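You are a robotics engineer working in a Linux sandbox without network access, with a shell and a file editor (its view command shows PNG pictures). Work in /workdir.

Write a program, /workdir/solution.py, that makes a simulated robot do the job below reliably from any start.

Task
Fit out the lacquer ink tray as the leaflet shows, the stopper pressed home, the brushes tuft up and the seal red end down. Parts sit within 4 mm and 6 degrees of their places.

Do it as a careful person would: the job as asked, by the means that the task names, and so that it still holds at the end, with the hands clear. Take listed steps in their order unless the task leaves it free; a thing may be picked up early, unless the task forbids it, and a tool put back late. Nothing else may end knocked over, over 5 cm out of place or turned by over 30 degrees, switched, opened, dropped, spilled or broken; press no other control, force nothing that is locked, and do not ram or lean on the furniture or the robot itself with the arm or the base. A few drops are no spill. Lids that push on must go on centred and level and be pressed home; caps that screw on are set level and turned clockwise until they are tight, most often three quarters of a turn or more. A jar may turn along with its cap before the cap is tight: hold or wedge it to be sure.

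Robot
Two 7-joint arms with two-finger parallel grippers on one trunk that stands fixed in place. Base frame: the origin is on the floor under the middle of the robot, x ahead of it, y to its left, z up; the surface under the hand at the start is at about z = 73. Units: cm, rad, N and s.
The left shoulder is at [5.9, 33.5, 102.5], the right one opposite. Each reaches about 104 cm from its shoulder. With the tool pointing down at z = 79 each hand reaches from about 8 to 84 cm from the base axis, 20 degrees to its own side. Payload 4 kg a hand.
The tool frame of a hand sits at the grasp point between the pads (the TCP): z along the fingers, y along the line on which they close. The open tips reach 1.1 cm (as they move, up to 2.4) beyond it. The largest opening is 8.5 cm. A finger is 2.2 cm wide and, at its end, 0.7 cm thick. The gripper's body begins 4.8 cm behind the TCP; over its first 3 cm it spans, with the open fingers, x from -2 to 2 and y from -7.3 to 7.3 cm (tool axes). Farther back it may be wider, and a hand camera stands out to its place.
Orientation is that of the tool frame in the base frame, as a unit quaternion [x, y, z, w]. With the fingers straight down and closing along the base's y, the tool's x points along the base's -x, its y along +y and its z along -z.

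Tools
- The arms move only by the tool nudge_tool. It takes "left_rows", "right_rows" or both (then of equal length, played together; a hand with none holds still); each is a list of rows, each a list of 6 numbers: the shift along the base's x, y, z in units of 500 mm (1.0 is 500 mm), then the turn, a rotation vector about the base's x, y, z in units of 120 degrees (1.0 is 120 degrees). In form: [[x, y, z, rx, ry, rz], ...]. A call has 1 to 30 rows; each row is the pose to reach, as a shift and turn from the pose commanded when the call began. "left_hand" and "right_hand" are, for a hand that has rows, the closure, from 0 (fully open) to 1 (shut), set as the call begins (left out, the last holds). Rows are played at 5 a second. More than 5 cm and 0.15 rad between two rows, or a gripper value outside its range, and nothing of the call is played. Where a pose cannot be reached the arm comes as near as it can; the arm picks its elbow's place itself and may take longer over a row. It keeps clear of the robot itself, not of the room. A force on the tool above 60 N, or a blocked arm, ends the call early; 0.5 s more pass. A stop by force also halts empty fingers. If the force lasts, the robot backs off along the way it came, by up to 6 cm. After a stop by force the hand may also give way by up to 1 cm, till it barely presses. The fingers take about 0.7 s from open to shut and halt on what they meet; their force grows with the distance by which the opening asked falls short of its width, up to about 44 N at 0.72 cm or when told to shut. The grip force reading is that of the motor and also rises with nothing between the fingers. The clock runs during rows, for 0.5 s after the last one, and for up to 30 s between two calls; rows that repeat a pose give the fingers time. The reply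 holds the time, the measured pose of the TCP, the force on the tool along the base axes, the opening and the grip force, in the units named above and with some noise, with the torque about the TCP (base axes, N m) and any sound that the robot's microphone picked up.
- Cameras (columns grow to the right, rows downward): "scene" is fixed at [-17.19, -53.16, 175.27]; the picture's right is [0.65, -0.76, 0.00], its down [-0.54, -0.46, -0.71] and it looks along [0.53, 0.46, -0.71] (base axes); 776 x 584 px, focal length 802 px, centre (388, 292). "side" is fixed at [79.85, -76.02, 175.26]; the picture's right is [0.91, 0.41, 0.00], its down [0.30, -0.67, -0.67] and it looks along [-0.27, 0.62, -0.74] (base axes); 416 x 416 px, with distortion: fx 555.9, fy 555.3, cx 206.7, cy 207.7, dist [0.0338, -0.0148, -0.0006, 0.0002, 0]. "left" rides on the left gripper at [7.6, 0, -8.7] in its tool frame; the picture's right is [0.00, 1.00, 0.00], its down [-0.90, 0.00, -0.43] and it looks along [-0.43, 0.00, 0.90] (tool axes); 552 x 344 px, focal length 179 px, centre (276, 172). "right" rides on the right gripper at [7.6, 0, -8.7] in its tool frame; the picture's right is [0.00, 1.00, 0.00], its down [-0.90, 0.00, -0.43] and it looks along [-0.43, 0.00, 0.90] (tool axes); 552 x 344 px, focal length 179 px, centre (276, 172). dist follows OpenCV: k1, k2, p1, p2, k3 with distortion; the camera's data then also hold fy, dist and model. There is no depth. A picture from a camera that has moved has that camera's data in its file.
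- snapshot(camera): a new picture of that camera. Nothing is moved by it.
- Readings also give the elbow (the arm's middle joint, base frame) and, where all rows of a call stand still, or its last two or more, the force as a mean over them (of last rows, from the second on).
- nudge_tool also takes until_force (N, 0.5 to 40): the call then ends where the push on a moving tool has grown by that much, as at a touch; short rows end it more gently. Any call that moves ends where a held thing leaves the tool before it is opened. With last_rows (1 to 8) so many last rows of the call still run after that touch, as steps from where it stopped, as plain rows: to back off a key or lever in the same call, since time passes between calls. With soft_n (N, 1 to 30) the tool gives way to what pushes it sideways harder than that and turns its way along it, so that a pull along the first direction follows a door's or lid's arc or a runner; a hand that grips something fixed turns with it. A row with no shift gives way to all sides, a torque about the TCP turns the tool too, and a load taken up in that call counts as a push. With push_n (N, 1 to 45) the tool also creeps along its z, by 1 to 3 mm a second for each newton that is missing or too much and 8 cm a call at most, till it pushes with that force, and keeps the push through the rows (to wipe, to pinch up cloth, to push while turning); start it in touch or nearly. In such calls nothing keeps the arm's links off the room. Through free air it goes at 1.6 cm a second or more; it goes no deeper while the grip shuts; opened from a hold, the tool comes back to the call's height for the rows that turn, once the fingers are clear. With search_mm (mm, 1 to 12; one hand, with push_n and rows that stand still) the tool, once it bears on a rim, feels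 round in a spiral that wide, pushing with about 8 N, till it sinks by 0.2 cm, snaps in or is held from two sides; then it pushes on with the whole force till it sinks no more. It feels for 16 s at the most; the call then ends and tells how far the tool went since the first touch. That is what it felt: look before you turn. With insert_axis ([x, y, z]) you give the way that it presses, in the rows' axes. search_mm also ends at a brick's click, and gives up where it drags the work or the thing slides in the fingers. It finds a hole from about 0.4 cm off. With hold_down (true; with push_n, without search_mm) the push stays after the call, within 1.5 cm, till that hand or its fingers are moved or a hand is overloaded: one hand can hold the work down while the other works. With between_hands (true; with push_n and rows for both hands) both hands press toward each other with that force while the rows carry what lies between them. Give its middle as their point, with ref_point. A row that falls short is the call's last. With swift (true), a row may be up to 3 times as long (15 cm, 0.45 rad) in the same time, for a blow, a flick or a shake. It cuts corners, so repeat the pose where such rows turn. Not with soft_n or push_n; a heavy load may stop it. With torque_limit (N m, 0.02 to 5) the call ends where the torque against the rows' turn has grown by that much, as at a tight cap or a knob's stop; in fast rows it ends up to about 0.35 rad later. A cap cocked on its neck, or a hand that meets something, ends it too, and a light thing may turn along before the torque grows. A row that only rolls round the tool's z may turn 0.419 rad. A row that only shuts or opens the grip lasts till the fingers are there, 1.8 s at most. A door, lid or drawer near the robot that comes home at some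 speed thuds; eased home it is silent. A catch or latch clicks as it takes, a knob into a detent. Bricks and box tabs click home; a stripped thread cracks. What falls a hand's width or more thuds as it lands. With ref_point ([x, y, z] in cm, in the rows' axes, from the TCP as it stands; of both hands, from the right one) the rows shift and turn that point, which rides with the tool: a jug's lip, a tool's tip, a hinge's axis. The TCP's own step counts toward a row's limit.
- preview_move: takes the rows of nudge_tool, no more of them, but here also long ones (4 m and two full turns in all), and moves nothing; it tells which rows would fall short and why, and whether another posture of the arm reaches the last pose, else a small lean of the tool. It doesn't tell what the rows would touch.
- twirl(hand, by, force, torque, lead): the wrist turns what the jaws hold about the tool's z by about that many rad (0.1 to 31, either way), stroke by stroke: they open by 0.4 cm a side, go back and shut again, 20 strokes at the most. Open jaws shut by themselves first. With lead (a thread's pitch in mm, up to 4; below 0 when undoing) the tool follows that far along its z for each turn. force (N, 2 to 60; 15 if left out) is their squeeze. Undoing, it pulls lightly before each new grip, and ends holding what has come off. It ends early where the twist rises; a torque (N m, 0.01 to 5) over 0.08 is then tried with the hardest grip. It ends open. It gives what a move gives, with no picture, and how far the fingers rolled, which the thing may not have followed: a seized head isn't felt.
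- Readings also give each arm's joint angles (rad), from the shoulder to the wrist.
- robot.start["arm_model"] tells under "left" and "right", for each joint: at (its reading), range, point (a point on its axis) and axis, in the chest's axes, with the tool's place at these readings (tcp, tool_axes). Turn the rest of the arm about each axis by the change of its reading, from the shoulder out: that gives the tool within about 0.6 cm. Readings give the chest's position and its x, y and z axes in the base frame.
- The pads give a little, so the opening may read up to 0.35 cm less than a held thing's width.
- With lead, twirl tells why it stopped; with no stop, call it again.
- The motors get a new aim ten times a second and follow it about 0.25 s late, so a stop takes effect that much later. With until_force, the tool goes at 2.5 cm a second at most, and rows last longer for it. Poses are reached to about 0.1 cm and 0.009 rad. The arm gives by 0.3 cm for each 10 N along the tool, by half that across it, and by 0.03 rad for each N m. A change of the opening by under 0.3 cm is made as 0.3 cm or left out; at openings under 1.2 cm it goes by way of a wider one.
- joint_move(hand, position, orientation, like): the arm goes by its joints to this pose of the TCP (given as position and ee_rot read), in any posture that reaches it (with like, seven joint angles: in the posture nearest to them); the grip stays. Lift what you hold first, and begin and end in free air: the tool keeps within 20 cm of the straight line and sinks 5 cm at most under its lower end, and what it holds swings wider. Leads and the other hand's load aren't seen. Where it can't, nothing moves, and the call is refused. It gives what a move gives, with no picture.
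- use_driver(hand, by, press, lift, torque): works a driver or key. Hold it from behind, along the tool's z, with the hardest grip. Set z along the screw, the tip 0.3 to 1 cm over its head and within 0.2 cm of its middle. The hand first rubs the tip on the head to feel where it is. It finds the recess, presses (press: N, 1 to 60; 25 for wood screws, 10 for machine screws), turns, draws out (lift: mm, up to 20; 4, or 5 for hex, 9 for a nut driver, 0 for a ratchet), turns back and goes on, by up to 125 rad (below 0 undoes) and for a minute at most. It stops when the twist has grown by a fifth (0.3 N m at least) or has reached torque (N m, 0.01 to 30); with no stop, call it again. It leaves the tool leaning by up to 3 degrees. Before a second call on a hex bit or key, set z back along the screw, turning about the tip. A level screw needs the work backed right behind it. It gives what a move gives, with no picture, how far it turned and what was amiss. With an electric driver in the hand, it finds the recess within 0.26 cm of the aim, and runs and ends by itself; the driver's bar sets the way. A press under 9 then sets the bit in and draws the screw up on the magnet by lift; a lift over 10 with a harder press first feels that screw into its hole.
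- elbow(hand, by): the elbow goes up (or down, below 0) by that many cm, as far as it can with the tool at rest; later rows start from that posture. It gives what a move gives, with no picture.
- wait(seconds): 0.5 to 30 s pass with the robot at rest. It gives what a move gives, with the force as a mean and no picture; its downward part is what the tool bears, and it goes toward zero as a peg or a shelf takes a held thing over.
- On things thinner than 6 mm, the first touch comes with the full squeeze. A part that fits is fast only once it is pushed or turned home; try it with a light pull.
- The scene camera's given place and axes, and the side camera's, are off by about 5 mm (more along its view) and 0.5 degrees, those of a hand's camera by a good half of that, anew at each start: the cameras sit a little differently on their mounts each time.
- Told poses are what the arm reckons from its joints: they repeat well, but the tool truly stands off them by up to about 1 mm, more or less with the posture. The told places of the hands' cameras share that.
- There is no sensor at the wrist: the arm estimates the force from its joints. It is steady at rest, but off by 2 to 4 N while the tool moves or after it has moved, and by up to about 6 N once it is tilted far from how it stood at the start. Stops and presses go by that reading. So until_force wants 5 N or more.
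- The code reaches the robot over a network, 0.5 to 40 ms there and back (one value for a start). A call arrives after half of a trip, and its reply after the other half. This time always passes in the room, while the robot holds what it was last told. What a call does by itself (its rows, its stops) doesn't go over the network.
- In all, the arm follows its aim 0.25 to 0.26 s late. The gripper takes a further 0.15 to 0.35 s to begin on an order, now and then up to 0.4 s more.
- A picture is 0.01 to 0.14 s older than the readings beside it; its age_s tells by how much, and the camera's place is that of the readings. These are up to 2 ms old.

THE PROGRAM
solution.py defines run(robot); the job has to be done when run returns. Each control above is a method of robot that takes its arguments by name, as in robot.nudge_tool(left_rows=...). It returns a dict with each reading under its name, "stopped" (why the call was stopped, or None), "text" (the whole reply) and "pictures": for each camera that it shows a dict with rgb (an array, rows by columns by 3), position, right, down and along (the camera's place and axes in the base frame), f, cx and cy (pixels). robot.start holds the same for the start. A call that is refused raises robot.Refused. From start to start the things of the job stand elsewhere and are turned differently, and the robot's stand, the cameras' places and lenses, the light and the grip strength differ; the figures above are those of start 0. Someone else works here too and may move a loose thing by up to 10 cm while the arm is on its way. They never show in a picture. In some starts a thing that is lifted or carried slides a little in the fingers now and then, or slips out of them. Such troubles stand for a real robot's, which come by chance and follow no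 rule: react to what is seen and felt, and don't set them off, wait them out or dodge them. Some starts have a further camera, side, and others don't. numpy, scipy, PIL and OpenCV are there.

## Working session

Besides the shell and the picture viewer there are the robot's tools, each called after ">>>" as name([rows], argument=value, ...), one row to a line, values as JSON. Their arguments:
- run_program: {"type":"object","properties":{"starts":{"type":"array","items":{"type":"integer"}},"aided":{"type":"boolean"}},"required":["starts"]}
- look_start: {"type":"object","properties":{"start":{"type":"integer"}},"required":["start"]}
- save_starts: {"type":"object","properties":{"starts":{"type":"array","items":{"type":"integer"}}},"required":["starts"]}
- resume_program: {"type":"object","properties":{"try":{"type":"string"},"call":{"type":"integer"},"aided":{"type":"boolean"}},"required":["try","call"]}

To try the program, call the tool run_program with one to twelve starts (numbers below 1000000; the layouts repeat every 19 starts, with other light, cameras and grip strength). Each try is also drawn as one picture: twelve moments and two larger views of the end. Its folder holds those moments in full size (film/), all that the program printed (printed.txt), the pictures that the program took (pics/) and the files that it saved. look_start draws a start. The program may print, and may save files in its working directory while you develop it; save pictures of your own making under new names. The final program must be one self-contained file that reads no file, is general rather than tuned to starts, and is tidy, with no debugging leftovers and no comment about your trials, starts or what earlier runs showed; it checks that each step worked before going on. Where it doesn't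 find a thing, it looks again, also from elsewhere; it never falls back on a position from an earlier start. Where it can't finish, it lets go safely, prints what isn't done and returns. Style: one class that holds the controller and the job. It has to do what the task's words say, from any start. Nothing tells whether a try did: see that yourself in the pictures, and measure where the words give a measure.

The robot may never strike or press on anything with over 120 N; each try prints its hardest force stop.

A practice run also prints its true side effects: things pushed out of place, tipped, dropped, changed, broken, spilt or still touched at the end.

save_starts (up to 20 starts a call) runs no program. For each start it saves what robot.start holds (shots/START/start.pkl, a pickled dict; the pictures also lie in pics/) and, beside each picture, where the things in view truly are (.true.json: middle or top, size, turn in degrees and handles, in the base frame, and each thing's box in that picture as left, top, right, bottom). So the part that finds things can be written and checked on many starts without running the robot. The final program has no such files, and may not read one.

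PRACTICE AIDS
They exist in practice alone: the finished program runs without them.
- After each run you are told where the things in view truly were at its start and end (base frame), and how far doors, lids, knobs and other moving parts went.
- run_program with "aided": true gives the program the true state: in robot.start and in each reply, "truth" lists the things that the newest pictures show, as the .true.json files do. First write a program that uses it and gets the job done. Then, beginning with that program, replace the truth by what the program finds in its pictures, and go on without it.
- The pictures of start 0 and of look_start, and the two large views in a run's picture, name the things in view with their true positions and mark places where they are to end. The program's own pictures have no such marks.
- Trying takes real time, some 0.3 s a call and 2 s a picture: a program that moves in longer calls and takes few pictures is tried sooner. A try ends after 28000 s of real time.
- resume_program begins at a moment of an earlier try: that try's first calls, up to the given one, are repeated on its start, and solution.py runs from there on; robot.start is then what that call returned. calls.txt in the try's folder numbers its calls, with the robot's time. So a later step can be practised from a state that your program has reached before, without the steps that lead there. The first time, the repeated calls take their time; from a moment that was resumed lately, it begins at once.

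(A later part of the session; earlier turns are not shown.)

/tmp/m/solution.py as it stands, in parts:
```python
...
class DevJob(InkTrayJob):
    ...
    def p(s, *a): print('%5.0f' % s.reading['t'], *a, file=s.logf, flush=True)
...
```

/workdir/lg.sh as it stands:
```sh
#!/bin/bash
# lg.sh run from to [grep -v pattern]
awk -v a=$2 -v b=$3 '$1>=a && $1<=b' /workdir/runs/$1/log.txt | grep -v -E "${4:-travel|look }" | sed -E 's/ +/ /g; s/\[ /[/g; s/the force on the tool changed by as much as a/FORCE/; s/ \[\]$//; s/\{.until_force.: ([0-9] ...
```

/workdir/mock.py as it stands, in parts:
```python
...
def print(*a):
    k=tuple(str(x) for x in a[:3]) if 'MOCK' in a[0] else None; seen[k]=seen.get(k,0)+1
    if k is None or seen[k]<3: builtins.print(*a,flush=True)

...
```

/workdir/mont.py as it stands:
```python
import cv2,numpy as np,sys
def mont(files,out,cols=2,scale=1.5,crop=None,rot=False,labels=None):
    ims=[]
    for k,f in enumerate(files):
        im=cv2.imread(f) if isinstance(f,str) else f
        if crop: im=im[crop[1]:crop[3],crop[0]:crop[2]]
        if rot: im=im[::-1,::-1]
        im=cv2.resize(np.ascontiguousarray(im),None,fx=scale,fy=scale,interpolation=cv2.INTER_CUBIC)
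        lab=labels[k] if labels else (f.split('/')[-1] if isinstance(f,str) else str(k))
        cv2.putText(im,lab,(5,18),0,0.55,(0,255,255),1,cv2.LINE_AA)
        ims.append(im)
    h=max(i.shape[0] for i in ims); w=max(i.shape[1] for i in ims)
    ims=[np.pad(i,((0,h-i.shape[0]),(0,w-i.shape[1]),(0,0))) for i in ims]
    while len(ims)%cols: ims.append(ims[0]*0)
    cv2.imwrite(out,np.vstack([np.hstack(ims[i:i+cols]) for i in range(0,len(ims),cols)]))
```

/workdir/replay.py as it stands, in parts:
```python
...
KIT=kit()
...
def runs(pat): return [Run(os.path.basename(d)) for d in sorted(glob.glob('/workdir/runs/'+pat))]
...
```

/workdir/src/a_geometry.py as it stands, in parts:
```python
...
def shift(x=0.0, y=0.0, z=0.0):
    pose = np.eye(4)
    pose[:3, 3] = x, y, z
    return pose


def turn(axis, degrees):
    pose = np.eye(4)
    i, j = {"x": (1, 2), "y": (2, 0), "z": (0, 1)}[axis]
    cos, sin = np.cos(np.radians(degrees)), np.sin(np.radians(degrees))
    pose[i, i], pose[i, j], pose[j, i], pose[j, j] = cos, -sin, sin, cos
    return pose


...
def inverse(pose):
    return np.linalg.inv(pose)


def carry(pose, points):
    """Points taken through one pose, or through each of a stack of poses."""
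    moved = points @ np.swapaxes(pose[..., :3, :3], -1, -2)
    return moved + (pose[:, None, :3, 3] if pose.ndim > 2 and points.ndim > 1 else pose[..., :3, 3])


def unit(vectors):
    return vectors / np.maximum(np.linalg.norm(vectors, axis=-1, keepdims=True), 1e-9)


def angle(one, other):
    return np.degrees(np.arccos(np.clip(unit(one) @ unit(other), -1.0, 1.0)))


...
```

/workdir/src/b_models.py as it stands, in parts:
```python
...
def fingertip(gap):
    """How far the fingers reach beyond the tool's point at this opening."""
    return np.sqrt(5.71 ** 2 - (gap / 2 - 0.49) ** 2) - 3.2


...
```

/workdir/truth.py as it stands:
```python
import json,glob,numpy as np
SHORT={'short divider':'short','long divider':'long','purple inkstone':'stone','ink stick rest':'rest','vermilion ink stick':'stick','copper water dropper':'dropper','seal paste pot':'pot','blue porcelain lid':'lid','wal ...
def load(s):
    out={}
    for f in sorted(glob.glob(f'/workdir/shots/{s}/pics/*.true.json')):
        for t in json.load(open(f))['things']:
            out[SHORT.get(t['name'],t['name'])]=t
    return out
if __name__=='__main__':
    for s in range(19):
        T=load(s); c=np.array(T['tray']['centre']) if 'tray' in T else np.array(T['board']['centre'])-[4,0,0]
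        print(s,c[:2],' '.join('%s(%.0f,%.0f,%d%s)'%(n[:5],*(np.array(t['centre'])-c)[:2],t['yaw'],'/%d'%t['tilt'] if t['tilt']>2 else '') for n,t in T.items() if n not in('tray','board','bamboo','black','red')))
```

View /workdir/v/a.png

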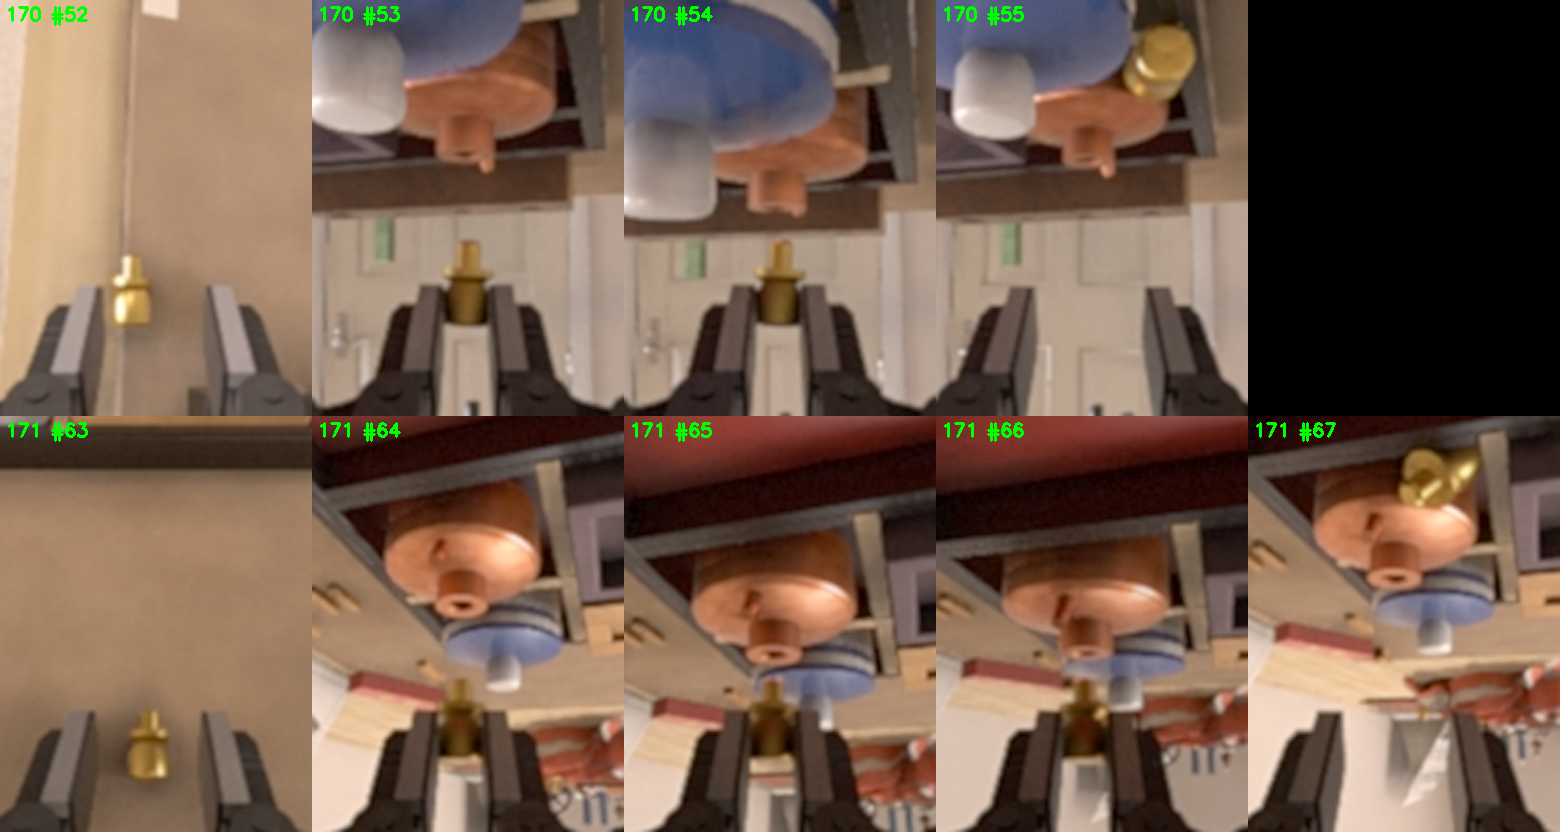

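```bash
cd /workdir && cat > t_c2.py <<'E'
from dev import *
import json
np.set_printoptions(precision=2,suppress=True,linewidth=200)
def F(r): return [f for f in sorted(glob.glob('runs/'+r+'/pics/*.png'),key=lambda f:int(os.path.basename(f).split('_')[0])) if not os.path.basename(f).startswith('000')]
def cam(f):
    j=json.load(open(f[:-3]+'json')); p=shift(*j['position']); p[:3,:3]=Rotation.from_matrix(np.array([j[k] for k in('right','down','along')]).T).as_matrix(); return p
mount=shift(7.6,0,-8.7); mount[:3,:3]=Rotation.from_matrix(np.array([[0,1,0],[-.9,0,-.43],[-.43,0,.9]]).T).as_matrix()
for r,ks,d in(('037_start170',(52,53,54,55),(61.7,1.2)),('037_start171',(63,64,65,66,67),(56.7,6.2))):
    fs=F(r)
    for k in ks:
        t=cam(fs[k])@inverse(mount); g=shift(-1.75,0,3.35)@turn('y',135)
        print(r,k,os.path.basename(fs[k]),'tool',t[:3,3],t[:3,2],'x',t[:3,0],'cam',cam(fs[k])[:3,3],'pads',carry(t,np.array([0,0,fingertip(1.3)-.6])))
    print('dropper',d)
E
./py t_c2.py; W=230 ./lg.sh 036_start159 360 420 "zzz" | head -70
```

```text
037_start170 52 215_left.png tool [43.8  12.6  79.16] [ 0.2   0.57 -0.8 ] x [-0.17  0.82  0.54] cam [40.77 13.92 90.23] pads [44.18 13.68 77.64]
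037_start170 53 222_left.png tool [62.12  2.83 83.62] [-0.25 -0.83 -0.5 ] x [ 0.15  0.48 -0.86] cam [65.45 13.67 81.43] pads [61.64  1.25 82.66]
037_start170 54 224_left.png tool [62.14  2.81 82.12] [-0.25 -0.83 -0.5 ] x [ 0.15  0.48 -0.86] cam [65.47 13.66 79.95] pads [61.66  1.24 81.16]
037_start170 55 230_left.png tool [62.67  4.33 83.94] [-0.25 -0.81 -0.52] x [ 0.15  0.5  -0.85] cam [66.03 15.21 82.01] pads [62.18  2.78 82.95]
dropper (61.7, 1.2)
037_start171 63 283_left.png tool [49.43 31.54 79.21] [ 0.   -0.76 -0.65] x [-0.01 -0.65  0.76] cam [49.35 33.19 90.64] pads [49.43 30.09 77.96]
037_start171 64 289_left.png tool [55.98  4.41 83.86] [ 0.21  0.68 -0.71] x [-0.2  -0.68 -0.71] cam [52.67 -6.63 84.61] pads [56.38  5.7  82.52]
037_start171 65 291_left.png tool [56.2   4.6  82.14] [ 0.19  0.67 -0.72] x [-0.2  -0.69 -0.7 ] cam [53.07 -6.48 83.06] pads [56.56  5.89 80.78]
037_start171 66 297_left.png tool [56.07  4.24 81.9 ] [ 0.21  0.76 -0.62] x [-0.16 -0.59 -0.79] cam [53.07 -6.9  81.26] pads [56.46  5.69 80.72]
037_start171 67 302_left.png tool [55.98  4.22 84.22] [ 0.21  0.77 -0.6 ] x [-0.15 -0.58 -0.8 ] cam [53.   -6.91 83.39] pads [56.38  5.69 83.07]
dropper (56.7, 6.2)
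 362 travel l [61.35 14. 79.2 ] [0.48 0.58 -0.66] miss [0. -0.01 -0.02] [1. -2. -1.] q [1.22 1.21 0.92 1.5 0.02 0.71 -1.65] [1.2 1.17 -2.43] c 0.2
 362 look 52 approach l
 362 track stopper True [0.51 0.49 0.51 0.49 0.49] err [0.01 -0.06 0.01] yaw 0.0 tilt 94.0/94
 362 resolve stopper True err [0.01 -0.06 0.01] yaw 0.0 tilt 94.0/94
 362 take stopper left cost 4.3 lean 49 gap 2.9000000000000004 grasp [-1.75 0. 3.35] [0.71 0. -0.71] err [0.01 -0.06 0.01] yaw 0.0 tilt 94.0/94
 362 trim 0.20 0 0 -1 -2 1 -2 -6
 366 nudge l u8 [61.3 13.98 76.26] F [-2.0, 2.4, 4.0] gap 2.89 0.8
 366 trim 0.14 0 5 2 -6 -1 6 0
 369 held 1.33 42.7 [-1.5, 2.7, 1.2]
 374 travel l [66.69 -7.17 83.85] [-0.02 -0.7 -0.71] miss [-0.03 -0.03 -0.03] [8. -2. 4.] q [0.34 1.09 0.13 1.04 -1.05 1.08 -1.27] [-0.53 0.89 -1.5 ] c 0.0
 374 look 53 insert l
 374 load [] [-0.03 0.03 -0.02] [-0.07 0.28 0.04] err [-0.01 -0.07 0.12] yaw 0.0 tilt 0.2/3
 374 seat [0.76 0.75] [0.09 -0.17 0.08] [-0.08 -0.01 -0.22] err [0.02 -0.24 0.01] yaw -0.8 tilt 0.0/0
 376 trim 0.16 1 2 -3 -3 -7 -3 0
 376 look 54 insert l
 376 load [] [-0.02 0.01 -0.02] [-0.05 0.4 0.03] err [-0.01 -0. 0.14] yaw 0.0 tilt 0.5/3
 376 seat [0.69 0.7 ] [-0.01 -0.02 0.09] [-0.05 -0.02 -0.06] err [0.01 -0.27 0.01] yaw -0.8 tilt 0.0/0
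 377 trim 0.06 1 1 -2 1 -1 -1 -2
 378 nudge l u6 [66.76 -7.43 81.38] F [-1.3, -1.0, -2.7] gap 1.33 43.3 the force on the tool changed by as much as w
 378 sunk to [0.02 -0.08 0.87]
 380 look 55 insert l
 380 load [] [-0.02 0.01 -0.02] [-0.04 0.58 0.03] err [-0.03 -0.03 0.09] yaw 0.0 tilt 0.4/3
 380 seat [0.71 0.72] [0.07 -0.13 0.09] [-0.06 -0.02 0.19] err [-0.02 -0.2 0.01] yaw -0.6 tilt 0.0/0
 381 trim 0.06 2 4 -5 -11 3 7 -6
 383 nudge l u6 [66.85 -7.53 81.32] F [-0.9, -1.2, -0.6] gap 1.33 43.0 the force on the tool changed by as much as w
 383 sunk to [0.02 -0.06 0.83]
 384 look 56 insert l
 384 load [] [-0.03 0.02 -0.02] [-0.06 0.24 0.04] err [0.01 -0.02 0.11] yaw 0.0 tilt 0.3/2
 384 seat [0.69 0.72] [0.09 -0.15 0.09] [-0.04 -0.02 -0.61] err [0.06 -0.16 0.01] yaw -2.2 tilt 0.0/0
 387 trim 0.06 4 -6 2 5 3 -2 3
 388 nudge l u6 [66.95 -7.8 81.45] F [-1.1, -0.3, -0.2] gap 1.33 42.5 the force on the tool changed by as much as w
 388 sunk to [0.03 -0.17 0.95]
 389 look 57 insert l
 389 load [] [-0.03 0.01 -0.02] [-0.04 0.31 0.03] err [-0. -0.1 0.08] yaw 0.0 tilt 0.1/2
 389 seat [0.71 0.72] [0.01 -0.05 0.09] [-0.07 0.01 1.02] err [-0.03 -0.21 0.01] yaw -1.2 tilt 0.0/0
 390 trim 0.06 1 0 -6 1 7 1 3
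 392 nudge l u6 [66.93 -7.57 81.27] F [-1.3, 0.5, -2.2] gap 1.33 42.8 the force on the tool changed by as much as w
 392 sunk to [0.03 0.12 0.77]
 393 look 58 insert l
 393 load [] [-0.04 0.02 -0.03] [-0.07 0.32 0.05] err [0.08 -0.13 0.1 ] yaw 0.0 tilt 0.3/2
 393 seat [0.68 0.7 ] [0.06 0.02 0.09] [-0.04 0. -0.29] err [0.03 -0.2 0.01] yaw 1.5 tilt 0.0/0
 395 trim 0.06 3 -3 4 -2 -3 -5 -1
 397 nudge l u6 [66.87 -7.67 81.24] F [-1.9, 0.8, -1.4] gap 1.33 43.0 the force on the tool changed by as much as w
 397 sunk to [-0.09 0. 0.75]
 398 look 59 insert l
 398 load [] [-0.04 0.02 -0.02] [-0.07 0.59 0.05] err [0.03 -0.03 0.1 ] yaw 0.0 tilt 0.1/1
 398 seat [0.69 0.71] [-0.06 -0.01 0.1 ] [-0.05 -0.01 -0. ] err [0.07 -0.21 0.01] yaw -0.5 tilt 0.0/0
 399 trim 0.06 1 2 1 1 -3 6 7
 400 nudge l u6 [67. -7.65 81.33] F [-0.6, -0.4, -0.5] gap 1.33 43.1 the force on the tool changed by as much as w
 400 sunk to [0.09 0.04 0.83]
 402 look 60 insert l
 402 load [] [-0.04 0.02 -0.02] [-0.06 0.82 0.04] err [0.04 -0.13 0.03] yaw 0.0 tilt 0.3/1
 402 seat [0.72 0.72] [0.04 -0.01 0.09] [-0.06 0. -0.53] err [0.01 -0.23 0.01] yaw 1.0 tilt 0.0/0
 402 trim 0.06 1 -1 -2 3 4 -1 -1
 404 nudge l u6 [67. -7.91 81.42] F [-0.6, -0.4, -0.9] gap 1.33 43.4 the force on the tool changed by as much as w
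 404 sunk to [0.06 -0.22 0.94]
 405 look 61 insert l
 405 load [] [-0.04 0.02 -0.02] [-0.05 0.23 0.03] err [0.05 -0.14 0.08] yaw 0.0 tilt 0.5/1
 405 seat [0.7 0.7] [0.05 0.02 0.1 ] [-0.07 0.01 0.28] err [0.06 -0.21 0.01] yaw 1.2 tilt 0.0/0
 406 trim 0.06 1 2 -1 6 2 -1 -3
 408 nudge l u6 [67.02 -7.56 80.77] F [-2.1, -1.7, 2.1] gap 1.33 42.7 the force on the tool changed by as much as w
 408 sunk to [0.03 0.12 0.28]
 410 !! probes stopper 8
 410 look 62 move l
 410 seat [0.78 0.78] [-0.02 -0. 0.06] [-0.1 0.01 0.1 ] err [0.04 -0.22 0.01] yaw 1.3 tilt 0.0/0
 410 seated stopper True [0.58 0.63] misfit 0.53 err [0.07 -0.42 -0.06] yaw 0.0 tilt 0.1/0
 414 nudge l {} [49.94 46.09 100.01] F [-0.2, 2.2, -2.1] gap 2.93 0.1
 414 travel l [50. 46. 100.] [0. 0. -1.] miss [0.06 -0.09 -0.01] [3. -6. 3.] q [0.17 0.45 0.69 1.52 -0.29 1.28 -1.53] [0.31 1.27 -2.08] c 0.0
 418 nudge r {} [66.97 -9.66 83.66] F [-0.1, -0.7, -0.2] gap 0.0 34.5
 418 travel r [66.97 -9.72 83.62] [0. 0. -1.] miss [0. -0.06 -0.04] [-4. 1. 1.] q [0.19 1.06 -0.49 0.89 0.44 1.28 2.3 ] [0.36 1.26 2.34] c 0.0
```

```bash
cd /workdir && cat > t_st.py <<'E'
from replay import *
np.set_printoptions(precision=2,suppress=True,linewidth=220)
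for r in runs('0[23]*'):
    pass
E
cat > t_st.py <<'E'
from replay import *
np.set_printoptions(precision=2,suppress=True,linewidth=220)
print('run look | lean elev | dropper err (along,across): prior, after1, after2, last | stopper err after2 (along,across,z) tilt | probes')
for d in sorted(glob.glob('runs/0[23]*/states.pkl')):
    name=d.split('/')[1]
    if name<'024': continue
    S=pickle.load(open(d,'rb')); ks=[k for k,s in enumerate(S) if s['tag']=='insert' and s['held']=='stopper']
    groups=[]
    for k in ks:
        if groups and groups[-1][-1]==k-1: groups[-1].append(k)
        else: groups.append([k])
    for g in groups:
        s=S[g[0]]
        if 'dropper' not in s['truth'] or g[-1]+1>=len(S) or len(g)<2: continue
        cam=(s['tool']@s['cameras'][s['hand']])[:3,3]; top=carry(s['poses']['dropper'],np.array([0,0,3.5])); ray=top-cam; a=unit(ray*(1,1,0)); b=np.cross((0,0,1),a)
        def e(k,n='dropper',kt=None):
            v=carry(S[k]['poses'][n],KIT[n].middle)-S[k if kt is None else kt]['truth'][n]['centre']; return np.array([v@a,v@b,v[2]])
        k=g[1]; st=S[k]; pose=st['tool']@S[k+1]['hold']; v=carry(pose,KIT['stopper'].middle)-st['truth']['stopper']['centre']
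        print(name,g[0],'|%3.0f %3.0f|'%(angle(s['tool'][:3,2],np.array([0,0,-1.])),90-angle(ray,np.array([0,0,-1.]))),e(g[0])[:2],e(g[0]+1,kt=g[0])[:2],e(g[0]+2,kt=g[1])[:2],e(g[-1]+1,kt=g[-1])[:2],'|',np.array([v@a,v@b,v[2]]),st['truth']['stopper']['tilt'],'|',len(g)-1)
E
./py t_st.py; ./py -c "
from replay import *
print(KIT['dropper'].middle,KIT['dropper'].size)" 2>&1 | tail -1
```

```text
run look | lean elev | dropper err (along,across): prior, after1, after2, last | stopper err after2 (along,across,z) tilt | probes
024_start111 83 | 45  25| [ 0.05 -0.01] [ 0.06 -0.  ] [-0.05 -0.03] [-0.05 -0.03] | [ 0.02  0.04 -0.08] 3 | 1
024_start113 81 | 45  26| [-0.    0.07] [-0.02  0.07] [-0.    0.07] [-0.    0.07] | [-0.06  0.06 -0.03] 2 | 1
024_start114 81 | 45  26| [0.05 0.07] [0.02 0.02] [0.01 0.04] [0.01 0.04] | [-0.02 -0.13  0.07] 5 | 1
024_start115 78 | 15  52| [-0.17  0.1 ] [0.   0.03] [0.01 0.05] [ 0.01 -0.01] | [-0.1   0.03 -0.  ] 1 | 4
025_start116 57 | 45  26| [-0.05  0.02] [0.04 0.04] [-0.01  0.04] [-0.01  0.04] | [-0.07  0.05  0.03] 1 | 1
025_start117 62 | 45  27| [-0.04  0.02] [-0.    0.03] [-0.03  0.05] [-0.03  0.05] | [-0.02 -0.   -0.05] 4 | 1
025_start118 54 | 45  26| [-0.03 -0.01] [0.04 0.05] [0.09 0.05] [ 0.07 -0.04] | [-0.03  0.06  0.01] 5 | 4
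025_start120 55 | 45  27| [-0.03 -0.01] [0.05 0.  ] [0.06 0.  ] [0.06 0.  ] | [-0.09  0.06 -0.04] 2 | 1
025_start122 78 | 44  27| [-0.14 -0.01] [-0.04  0.08] [-0.04  0.07] [-0.02  0.04] | [-0.14  0.06 -0.06] 5 | 2
025_start124 58 | 45  25| [ 0.07 -0.01] [ 0.05 -0.09] [ 0.01 -0.05] [ 0.01 -0.05] | [-0.08  0.01  0.  ] 2 | 1
025_start125 53 | 45  27| [0.01 0.01] [0.05 0.03] [0.04 0.07] [0.04 0.07] | [ 0.02  0.02 -0.  ] 4 | 1
026_start119 16 | 45  26| [0.06 0.01] [0.04 0.  ] [0.01 0.02] [0.01 0.02] | [-0.09  0.06 -0.03] 3 | 1
028_start128 58 | 45  27| [ 0.06 -0.04] [ 0.12 -0.02] [ 0.12 -0.03] [ 0.12 -0.03] | [ 0.05 -0.07  0.11] 2 | 1
030_start132 54 | 60  15| [ 0.05 -0.05] [ 0.06 -0.05] [ 0.19 -0.01] [0.37 0.  ] | [-0.01 -0.05 -0.01] 2 | 10
030_start133 54 | 45  26| [-0.   -0.01] [0.1  0.02] [0.08 0.02] [ 0.04 -0.04] | [ 0.   -0.07  0.08] 1 | 2
030_start134 52 | 45  27| [ 0.12 -0.01] [0.11 0.02] [0.14 0.02] [0.14 0.02] | [ 0.22 -0.05 -0.19] 1 | 1
030_start135 55 | 45  25| [0.   0.02] [0.09 0.04] [0.1  0.04] [0.02 0.06] | [ 0.2   0.05 -0.12] 1 | 3
030_start136 54 | 45  27| [-0.02 -0.04] [ 0.04 -0.04] [ 0.08 -0.06] [ 0.13 -0.02] | [-0.05 -0.04 -0.01] 1 | 4
030_start137 55 | 45  26| [ 0.1  -0.01] [ 0.01 -0.06] [ 0.08 -0.07] [ 0.08 -0.07] | [-0.04 -0.05 -0.05] 1 | 1
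030_start150 56 | 45  27| [0.01 0.03] [-0.02 -0.01] [0.04 0.03] [0.02 0.02] | [-0.08  0.05  0.06] 1 | 2
032_start139 56 | 45  26| [-0.04  0.02] [0.07 0.05] [0.04 0.05] [0.12 0.02] | [ 0.23  0.04 -0.22] 2 | 3
032_start139 66 | 15  51| [0.11 0.06] [1.95 0.17] [1.22 0.22] [1.52 0.3 ] | [ 0.1   0.03 -1.03] 11 | 3
032_start142 51 | 45  25| [-0.04  0.09] [0.02 0.1 ] [0.05 0.1 ] [0.05 0.1 ] | [-0.07  0.07  0.02] 1 | 1
035_start151 88 | 44  28| [0.02 0.07] [0.11 0.12] [0.12 0.11] [0.12 0.11] | [0.19 0.1  0.01] 2 | 1
035_start152 57 | 45  26| [-0.03 -0.01] [0.11 0.07] [0.06 0.03] [0.12 0.05] | [ 0.18  0.04 -0.05] 1 | 2
035_start153 56 | 45  26| [ 0. -0.] [0.06 0.01] [ 0.01 -0.01] [0.01 0.03] | [ 0.53  0.   -0.21] 2 | 11
035_start154 57 | 45  27| [ 0.05 -0.01] [0.13 0.08] [0.09 0.05] [0.09 0.05] | [-0.02  0.03 -0.02] 3 | 1
035_start155 59 | 45  26| [-0.01 -0.02] [-0.04 -0.02] [-0.01 -0.04] [-0.01 -0.04] | [-0.1  -0.04 -0.06] 2 | 1
035_start156 58 | 45  25| [ 0.11 -0.06] [0.02 0.02] [0.1  0.01] [-0.03 -0.03] | [-0.04  0.02  0.02] 4 | 4
035_start157 59 | 45  25| [-0.08  0.06] [-0.02  0.09] [-0.04  0.09] [-0.04  0.09] | [ 0.04  0.04 -0.02] 2 | 1
036_start159 53 | 45  26| [ 0.07 -0.06] [0.24 0.03] [0.27 0.02] [0.21 0.07] | [ 0.   -0.01  0.14] 3 | 8
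036_start160 58 | 45  26| [-0.03  0.12] [-0.09  0.09] [-0.14  0.09] [-0.14  0.09] | [-0.05  0.11 -0.08] 2 | 1
036_start161 50 | 45  27| [ 0.09 -0.03] [0.2  0.04] [0.21 0.02] [0.15 0.  ] | [-0.09 -0.02  0.  ] 1 | 2
036_start162 81 | 45  26| [-0.02  0.05] [0.1  0.04] [0.04 0.08] [0.04 0.08] | [-0.05 -0.01 -0.04] 1 | 1
036_start163 63 | 60  14| [0.07 0.01] [ 0.15 -0.01] [0.36 0.03] [ 0.46 -0.03] | [ 0.02 -0.08 -0.04] 2 | 12
036_start164 65 | 45  26| [0.06 0.11] [0.05 0.03] [0.06 0.03] [0.06 0.03] | [ 0.18  0.08 -0.05] 2 | 1
036_start165 54 | 45  27| [ 0.03 -0.04] [-0.02 -0.05] [-0.03 -0.04] [0.02 0.02] | [-0.14 -0.04 -0.02] 4 | 2
[0.08 0.   1.75] [5.19 5.02 3.5 ]
```

```bash
cd /workdir && for x in "030_start134 333" "030_start135 362" "032_start139 360" "035_start153 374" "035_start152 400" "036_start164 444" "035_start151 665"; do set -- $x; echo "== $1"; W=170 ./lg.sh $1 $2 $(($2+20)) "travel|look |trim|resolve|seat |track" | head -9; done; grep -n "def slipped" -A32 src/d_finder.py
```

```text
== 030_start134
 333 take stopper left cost 4.2 lean 49 gap 2.9000000000000004 grasp [-1.75 0. 3.35] [0.71 0. -0.71] err [-0.03 0.07 0.02] yaw 0.0 tilt 94.0/94
 337 nudge l u8 [52.64 25.2 76.25] F [1.4, 0.9, 3.5] gap 2.93 0.2
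 340 held 1.33 32.2 [0.3, 1.6, 3.1]
 345 load [] [-0.06 -0.02 0.3 ] [0.04 -0.99 -0.02] err [0.13 0.17 -0.11] yaw 0.0 tilt 1.2/1
 345 !! slid stopper [-0.06 -0.02 0.3 ] -1.0
 346 load [] [-0.04 -0. -0.02] [0.02 -0.56 -0.02] err [0.16 0.17 -0.19] yaw 0.0 tilt 0.4/1
 349 nudge l u6 [50.8 -0.46 80.65] F [0.4, 0.5, 1.1] gap 1.33 32.8 the force on the tool changed by as much as w
 349 sunk to [0.06 -0.03 0.06]
 352 seated stopper True [0.46 0.49] misfit 0.42 err [0.12 0.21 -0.19] yaw 0.0 tilt 0.1/0
== 030_start135
 362 take stopper left cost 4.2 lean 49 gap 2.9000000000000004 grasp [-1.75 0. 3.35] [0.71 0. -0.71] err [0.02 -0.06 0.02] yaw 0.0 tilt 94.0/94
 366 nudge l u8 [46.11 26.02 76.26] F [1.1, 0.3, 3.6] gap 2.88 0.1
 368 held 1.32 45.1 [2.4, -0.3, 0.5]
 373 load [] [0.03 0.01 0.03] [-0.02 -0.19 0.01] err [-0.05 0.01 -0.03] yaw 0.0 tilt 0.2/0
 375 load [] [-0.09 0.02 0.28] [-0.03 -1.3 0.01] err [0.05 0.2 -0.12] yaw 0.0 tilt 1.4/1
 375 !! slid stopper [-0.09 0.02 0.28] -1.3
 379 nudge l u6 [50.74 -0.51 81.38] F [-1.4, 2.5, 0.3] gap 1.32 45.7 the force on the tool changed by as much as w
 379 sunk to [0.05 -0.03 0.76]
 380 load [] [-0.07 0.02 -0.04] [-0.03 -0.43 0.01] err [0.08 0.2 -0.16] yaw 0.0 tilt 0.8/1
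== 032_start139
 360 take stopper left cost 4.2 lean 49 gap 2.9000000000000004 grasp [-1.75 0. 3.35] [0.71 0. -0.71] err [0.02 -0.09 0.01] yaw 0.0 tilt 94.0/94
 363 nudge l u8 [49.48 26.8 76.27] F [2.6, -1.6, 4.7] gap 2.89 0.2
 366 held 1.33 47.8 [2.5, 0.0, 1.1]
 370 load [] [0.03 -0. 0.02] [-0.01 -0.53 0.01] err [-0.08 -0.1 0.04] yaw 0.0 tilt 0.4/2
 372 load [] [-0.05 0.04 0.38] [-0.07 0.03 0.01] err [0.08 0.22 -0.22] yaw 0.0 tilt 0.3/2
 372 !! slid stopper [-0.05 0.04 0.38] 0.0
 375 nudge l u6 [55.68 -0.6 81.28] F [-0.9, -1.8, -0.7] gap 1.33 48.0 the force on the tool changed by as much as w
 375 sunk to [0.05 0.02 0.54]
 376 load [] [-0.04 0.04 -0.02] [-0.08 -0.16 0.02] err [0.06 0.23 -0.16] yaw 0.0 tilt 0.5/2
== 035_start153
 374 take stopper left cost 3.6 lean 49 gap 2.9000000000000004 grasp [-1.75 0. 3.35] [0.71 0. -0.71] err [-0.08 -0.03 0.05] yaw 0.0 tilt 94.0/94
 378 nudge l u8 [52.72 25.11 76.27] F [1.9, -1.2, 1.2] gap 2.91 0.1
 380 held 1.33 32.0 [1.8, -1.8, -1.5]
 385 load [] [-0.31 -0.01 0.35] [0.02 1.44 -0. ] err [0.23 0.28 -0.06] yaw 0.0 tilt 1.1/1
 385 !! slid stopper [-0.31 -0.01 0.35] 1.4
 387 load [] [-0.07 0.02 0.2 ] [-0.04 6.02 0.02] err [0.27 0.46 -0.21] yaw 0.0 tilt 5.2/2
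 387 !! slid stopper [-0.07 0.02 0.2 ] 6.0
 390 nudge l u6 [50.43 -1.1 81.16] F [0.1, -0.9, 0.9] gap 1.33 31.7 the force on the tool changed by as much as w
 390 sunk to [-0.01 -0.01 0.71]
== 035_start152
 400 take stopper left cost 3.8 lean 49 gap 2.9000000000000004 grasp [-1.6 0. 3.35] [0.71 0. -0.71] err [0.01 0.04 0.03] yaw 0.0 tilt 94.0/94
 403 nudge l u8 [49.48 31.64 76.27] F [-0.2, 0.5, 5.7] gap 2.88 0.6
 406 held 1.32 40.8 [-0.6, -1.3, 0.2]
 411 load [] [-0.06 -0.04 0.21] [0.09 -1. -0.04] err [0.06 0.17 -0.04] yaw 0.0 tilt 1.0/2
 411 !! slid stopper [-0.06 -0.04 0.21] -1.0
 413 load [] [-0.05 -0.04 -0.03] [0.07 -0.97 -0.03] err [0.06 0.18 -0.05] yaw 0.0 tilt 0.1/1
 416 nudge l u6 [55.7 4.62 81.16] F [0.3, -2.2, -0.9] gap 1.32 40.4 the force on the tool changed by as much as w
 416 sunk to [-0.02 0.06 0.61]
 417 load [] [-0.04 -0.03 -0.03] [0.07 -0.79 -0.03] err [0.06 0.18 -0.12] yaw 0.0 tilt 0.1/2
== 036_start164
 444 take stopper left cost 4.1 lean 49 gap 2.9000000000000004 grasp [-1.75 0. 3.35] [0.71 0. -0.71] err [-0.02 -0.11 0.02] yaw 0.0 tilt 94.0/94
 447 nudge l u8 [43.27 27.78 76.34] F [0.8, 0.3, 7.3] gap 2.88 0.1
 450 held 1.31 31.7 [1.5, -0.2, 2.0]
 455 load [] [0.02 0.01 0.03] [-0.03 0.08 0.01] err [-0.04 0.02 0.01] yaw 0.0 tilt 0.2/1
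 456 load [] [-0.06 0.02 0.2 ] [-0.06 -1.05 0.03] err [0.02 0.2 -0.05] yaw 0.0 tilt 1.5/2
 456 !! slid stopper [-0.06 0.02 0.2 ] -1.1
 460 nudge l u6 [50.7 -0.69 80.79] F [-0.5, 1.1, 1.2] gap 1.31 31.3 the force on the tool changed by as much as w
 460 sunk to [-0.04 -0.02 0.15]
 462 seated stopper True [0.5 0.53] misfit 0.23 err [0.06 0.03 -0.08] yaw 0.0 tilt 0.1/0
== 035_start151
 665 take stopper left cost 3.7 lean 49 gap 2.9000000000000004 grasp [-1.6 0. 3.35] [0.71 0. -0.71] err [0.02 0. 0.04] yaw 0.0 tilt 94.0/94
 668 nudge l u8 [53.94 27.5 76.26] F [-2.2, 4.1, 0.4] gap 2.89 0.8
 672 held 1.33 44.2 [-2.7, 2.0, -3.9]
 677 load [] [0.04 -0.02 0.03] [0.08 -0.8 -0.06] err [-0.01 0.01 0.08] yaw 0.0 tilt 0.7/3
 679 load [] [-0.06 -0.02 0.21] [0.04 0.01 -0.01] err [0.01 0.22 0.01] yaw 0.0 tilt 0.9/2
 679 !! slid stopper [-0.06 -0.02 0.21] 0.0
201:def slipped(sight, part, pose, pads, plumb, touched):
202-    """The likeliest pose of a held part. Carried, it may have slid down the pads; touched, swivelled on them.
203-
204-    The plumb is the way that was down, in the tool's frame, when the part was gripped.
205-    """
206-    axes = sight.view.tool[:3, :3]
207-    ways = unit(np.linspace(plumb, -axes[2], 3) * (1, 0, 1)) @ axes.T
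208-    slides, swivels = (grid.ravel() for grid in np.meshgrid(np.arange(0.0, 0.05 if touched else 3.5, 0.08),
209-                                                            [0.0] if part.tall else np.linspace(-1.0, 1.0, 21) ** 3))
210-    steps = np.vstack([np.c_[np.outer(slides, way), np.outer(swivels * 1.5 / part.size.max(), axes[:, 1])]
211-                       for way in ways])
212-    trials, witnesses = stepped(pose, steps, pads), [witness(sight, part, pose)]
213-    totals = np.hstack([support(witnesses, some) for some in np.split(trials, len(ways))])
214-    doubt = (0.05 if touched else 0.14) * steps.any(1) + 0.2 * np.tile(abs(swivels), len(ways))
215-    return trials[(merit(totals) / (totals[1] + totals[3] + 1).mean() - doubt).argmax()]
216-
217-
218-def likeliest(sights, part, pose, trust=0.0):
219-    """The best of a pose and its twins, and whether it is clearly better than those unlike it.
220-
221-    Twins that are unlike the pose must be better than that by the trust.
222-    """
223-    if not part.twins:
224-        return pose, True
225-    rivals = pose @ np.array([np.eye(4), *part.twins])
226-    scores = np.array([sum(part.telltale(sight, rival) for sight in sights) for rival in rivals])
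227-    alike = (rivals[:, None, :3, :3] * rivals[:, :3, :3]).sum((2, 3)) > 1 + 2 * np.cos(0.25)
228-    best = (scores + trust * alike[0]).argmax()
229-    return rivals[best], scores[best] - scores[~alike[best]].max() > CLEAR
230-
231-
232-def clearest(sights, model, pose, count):
233-    """The sights that show most of the model."""
```

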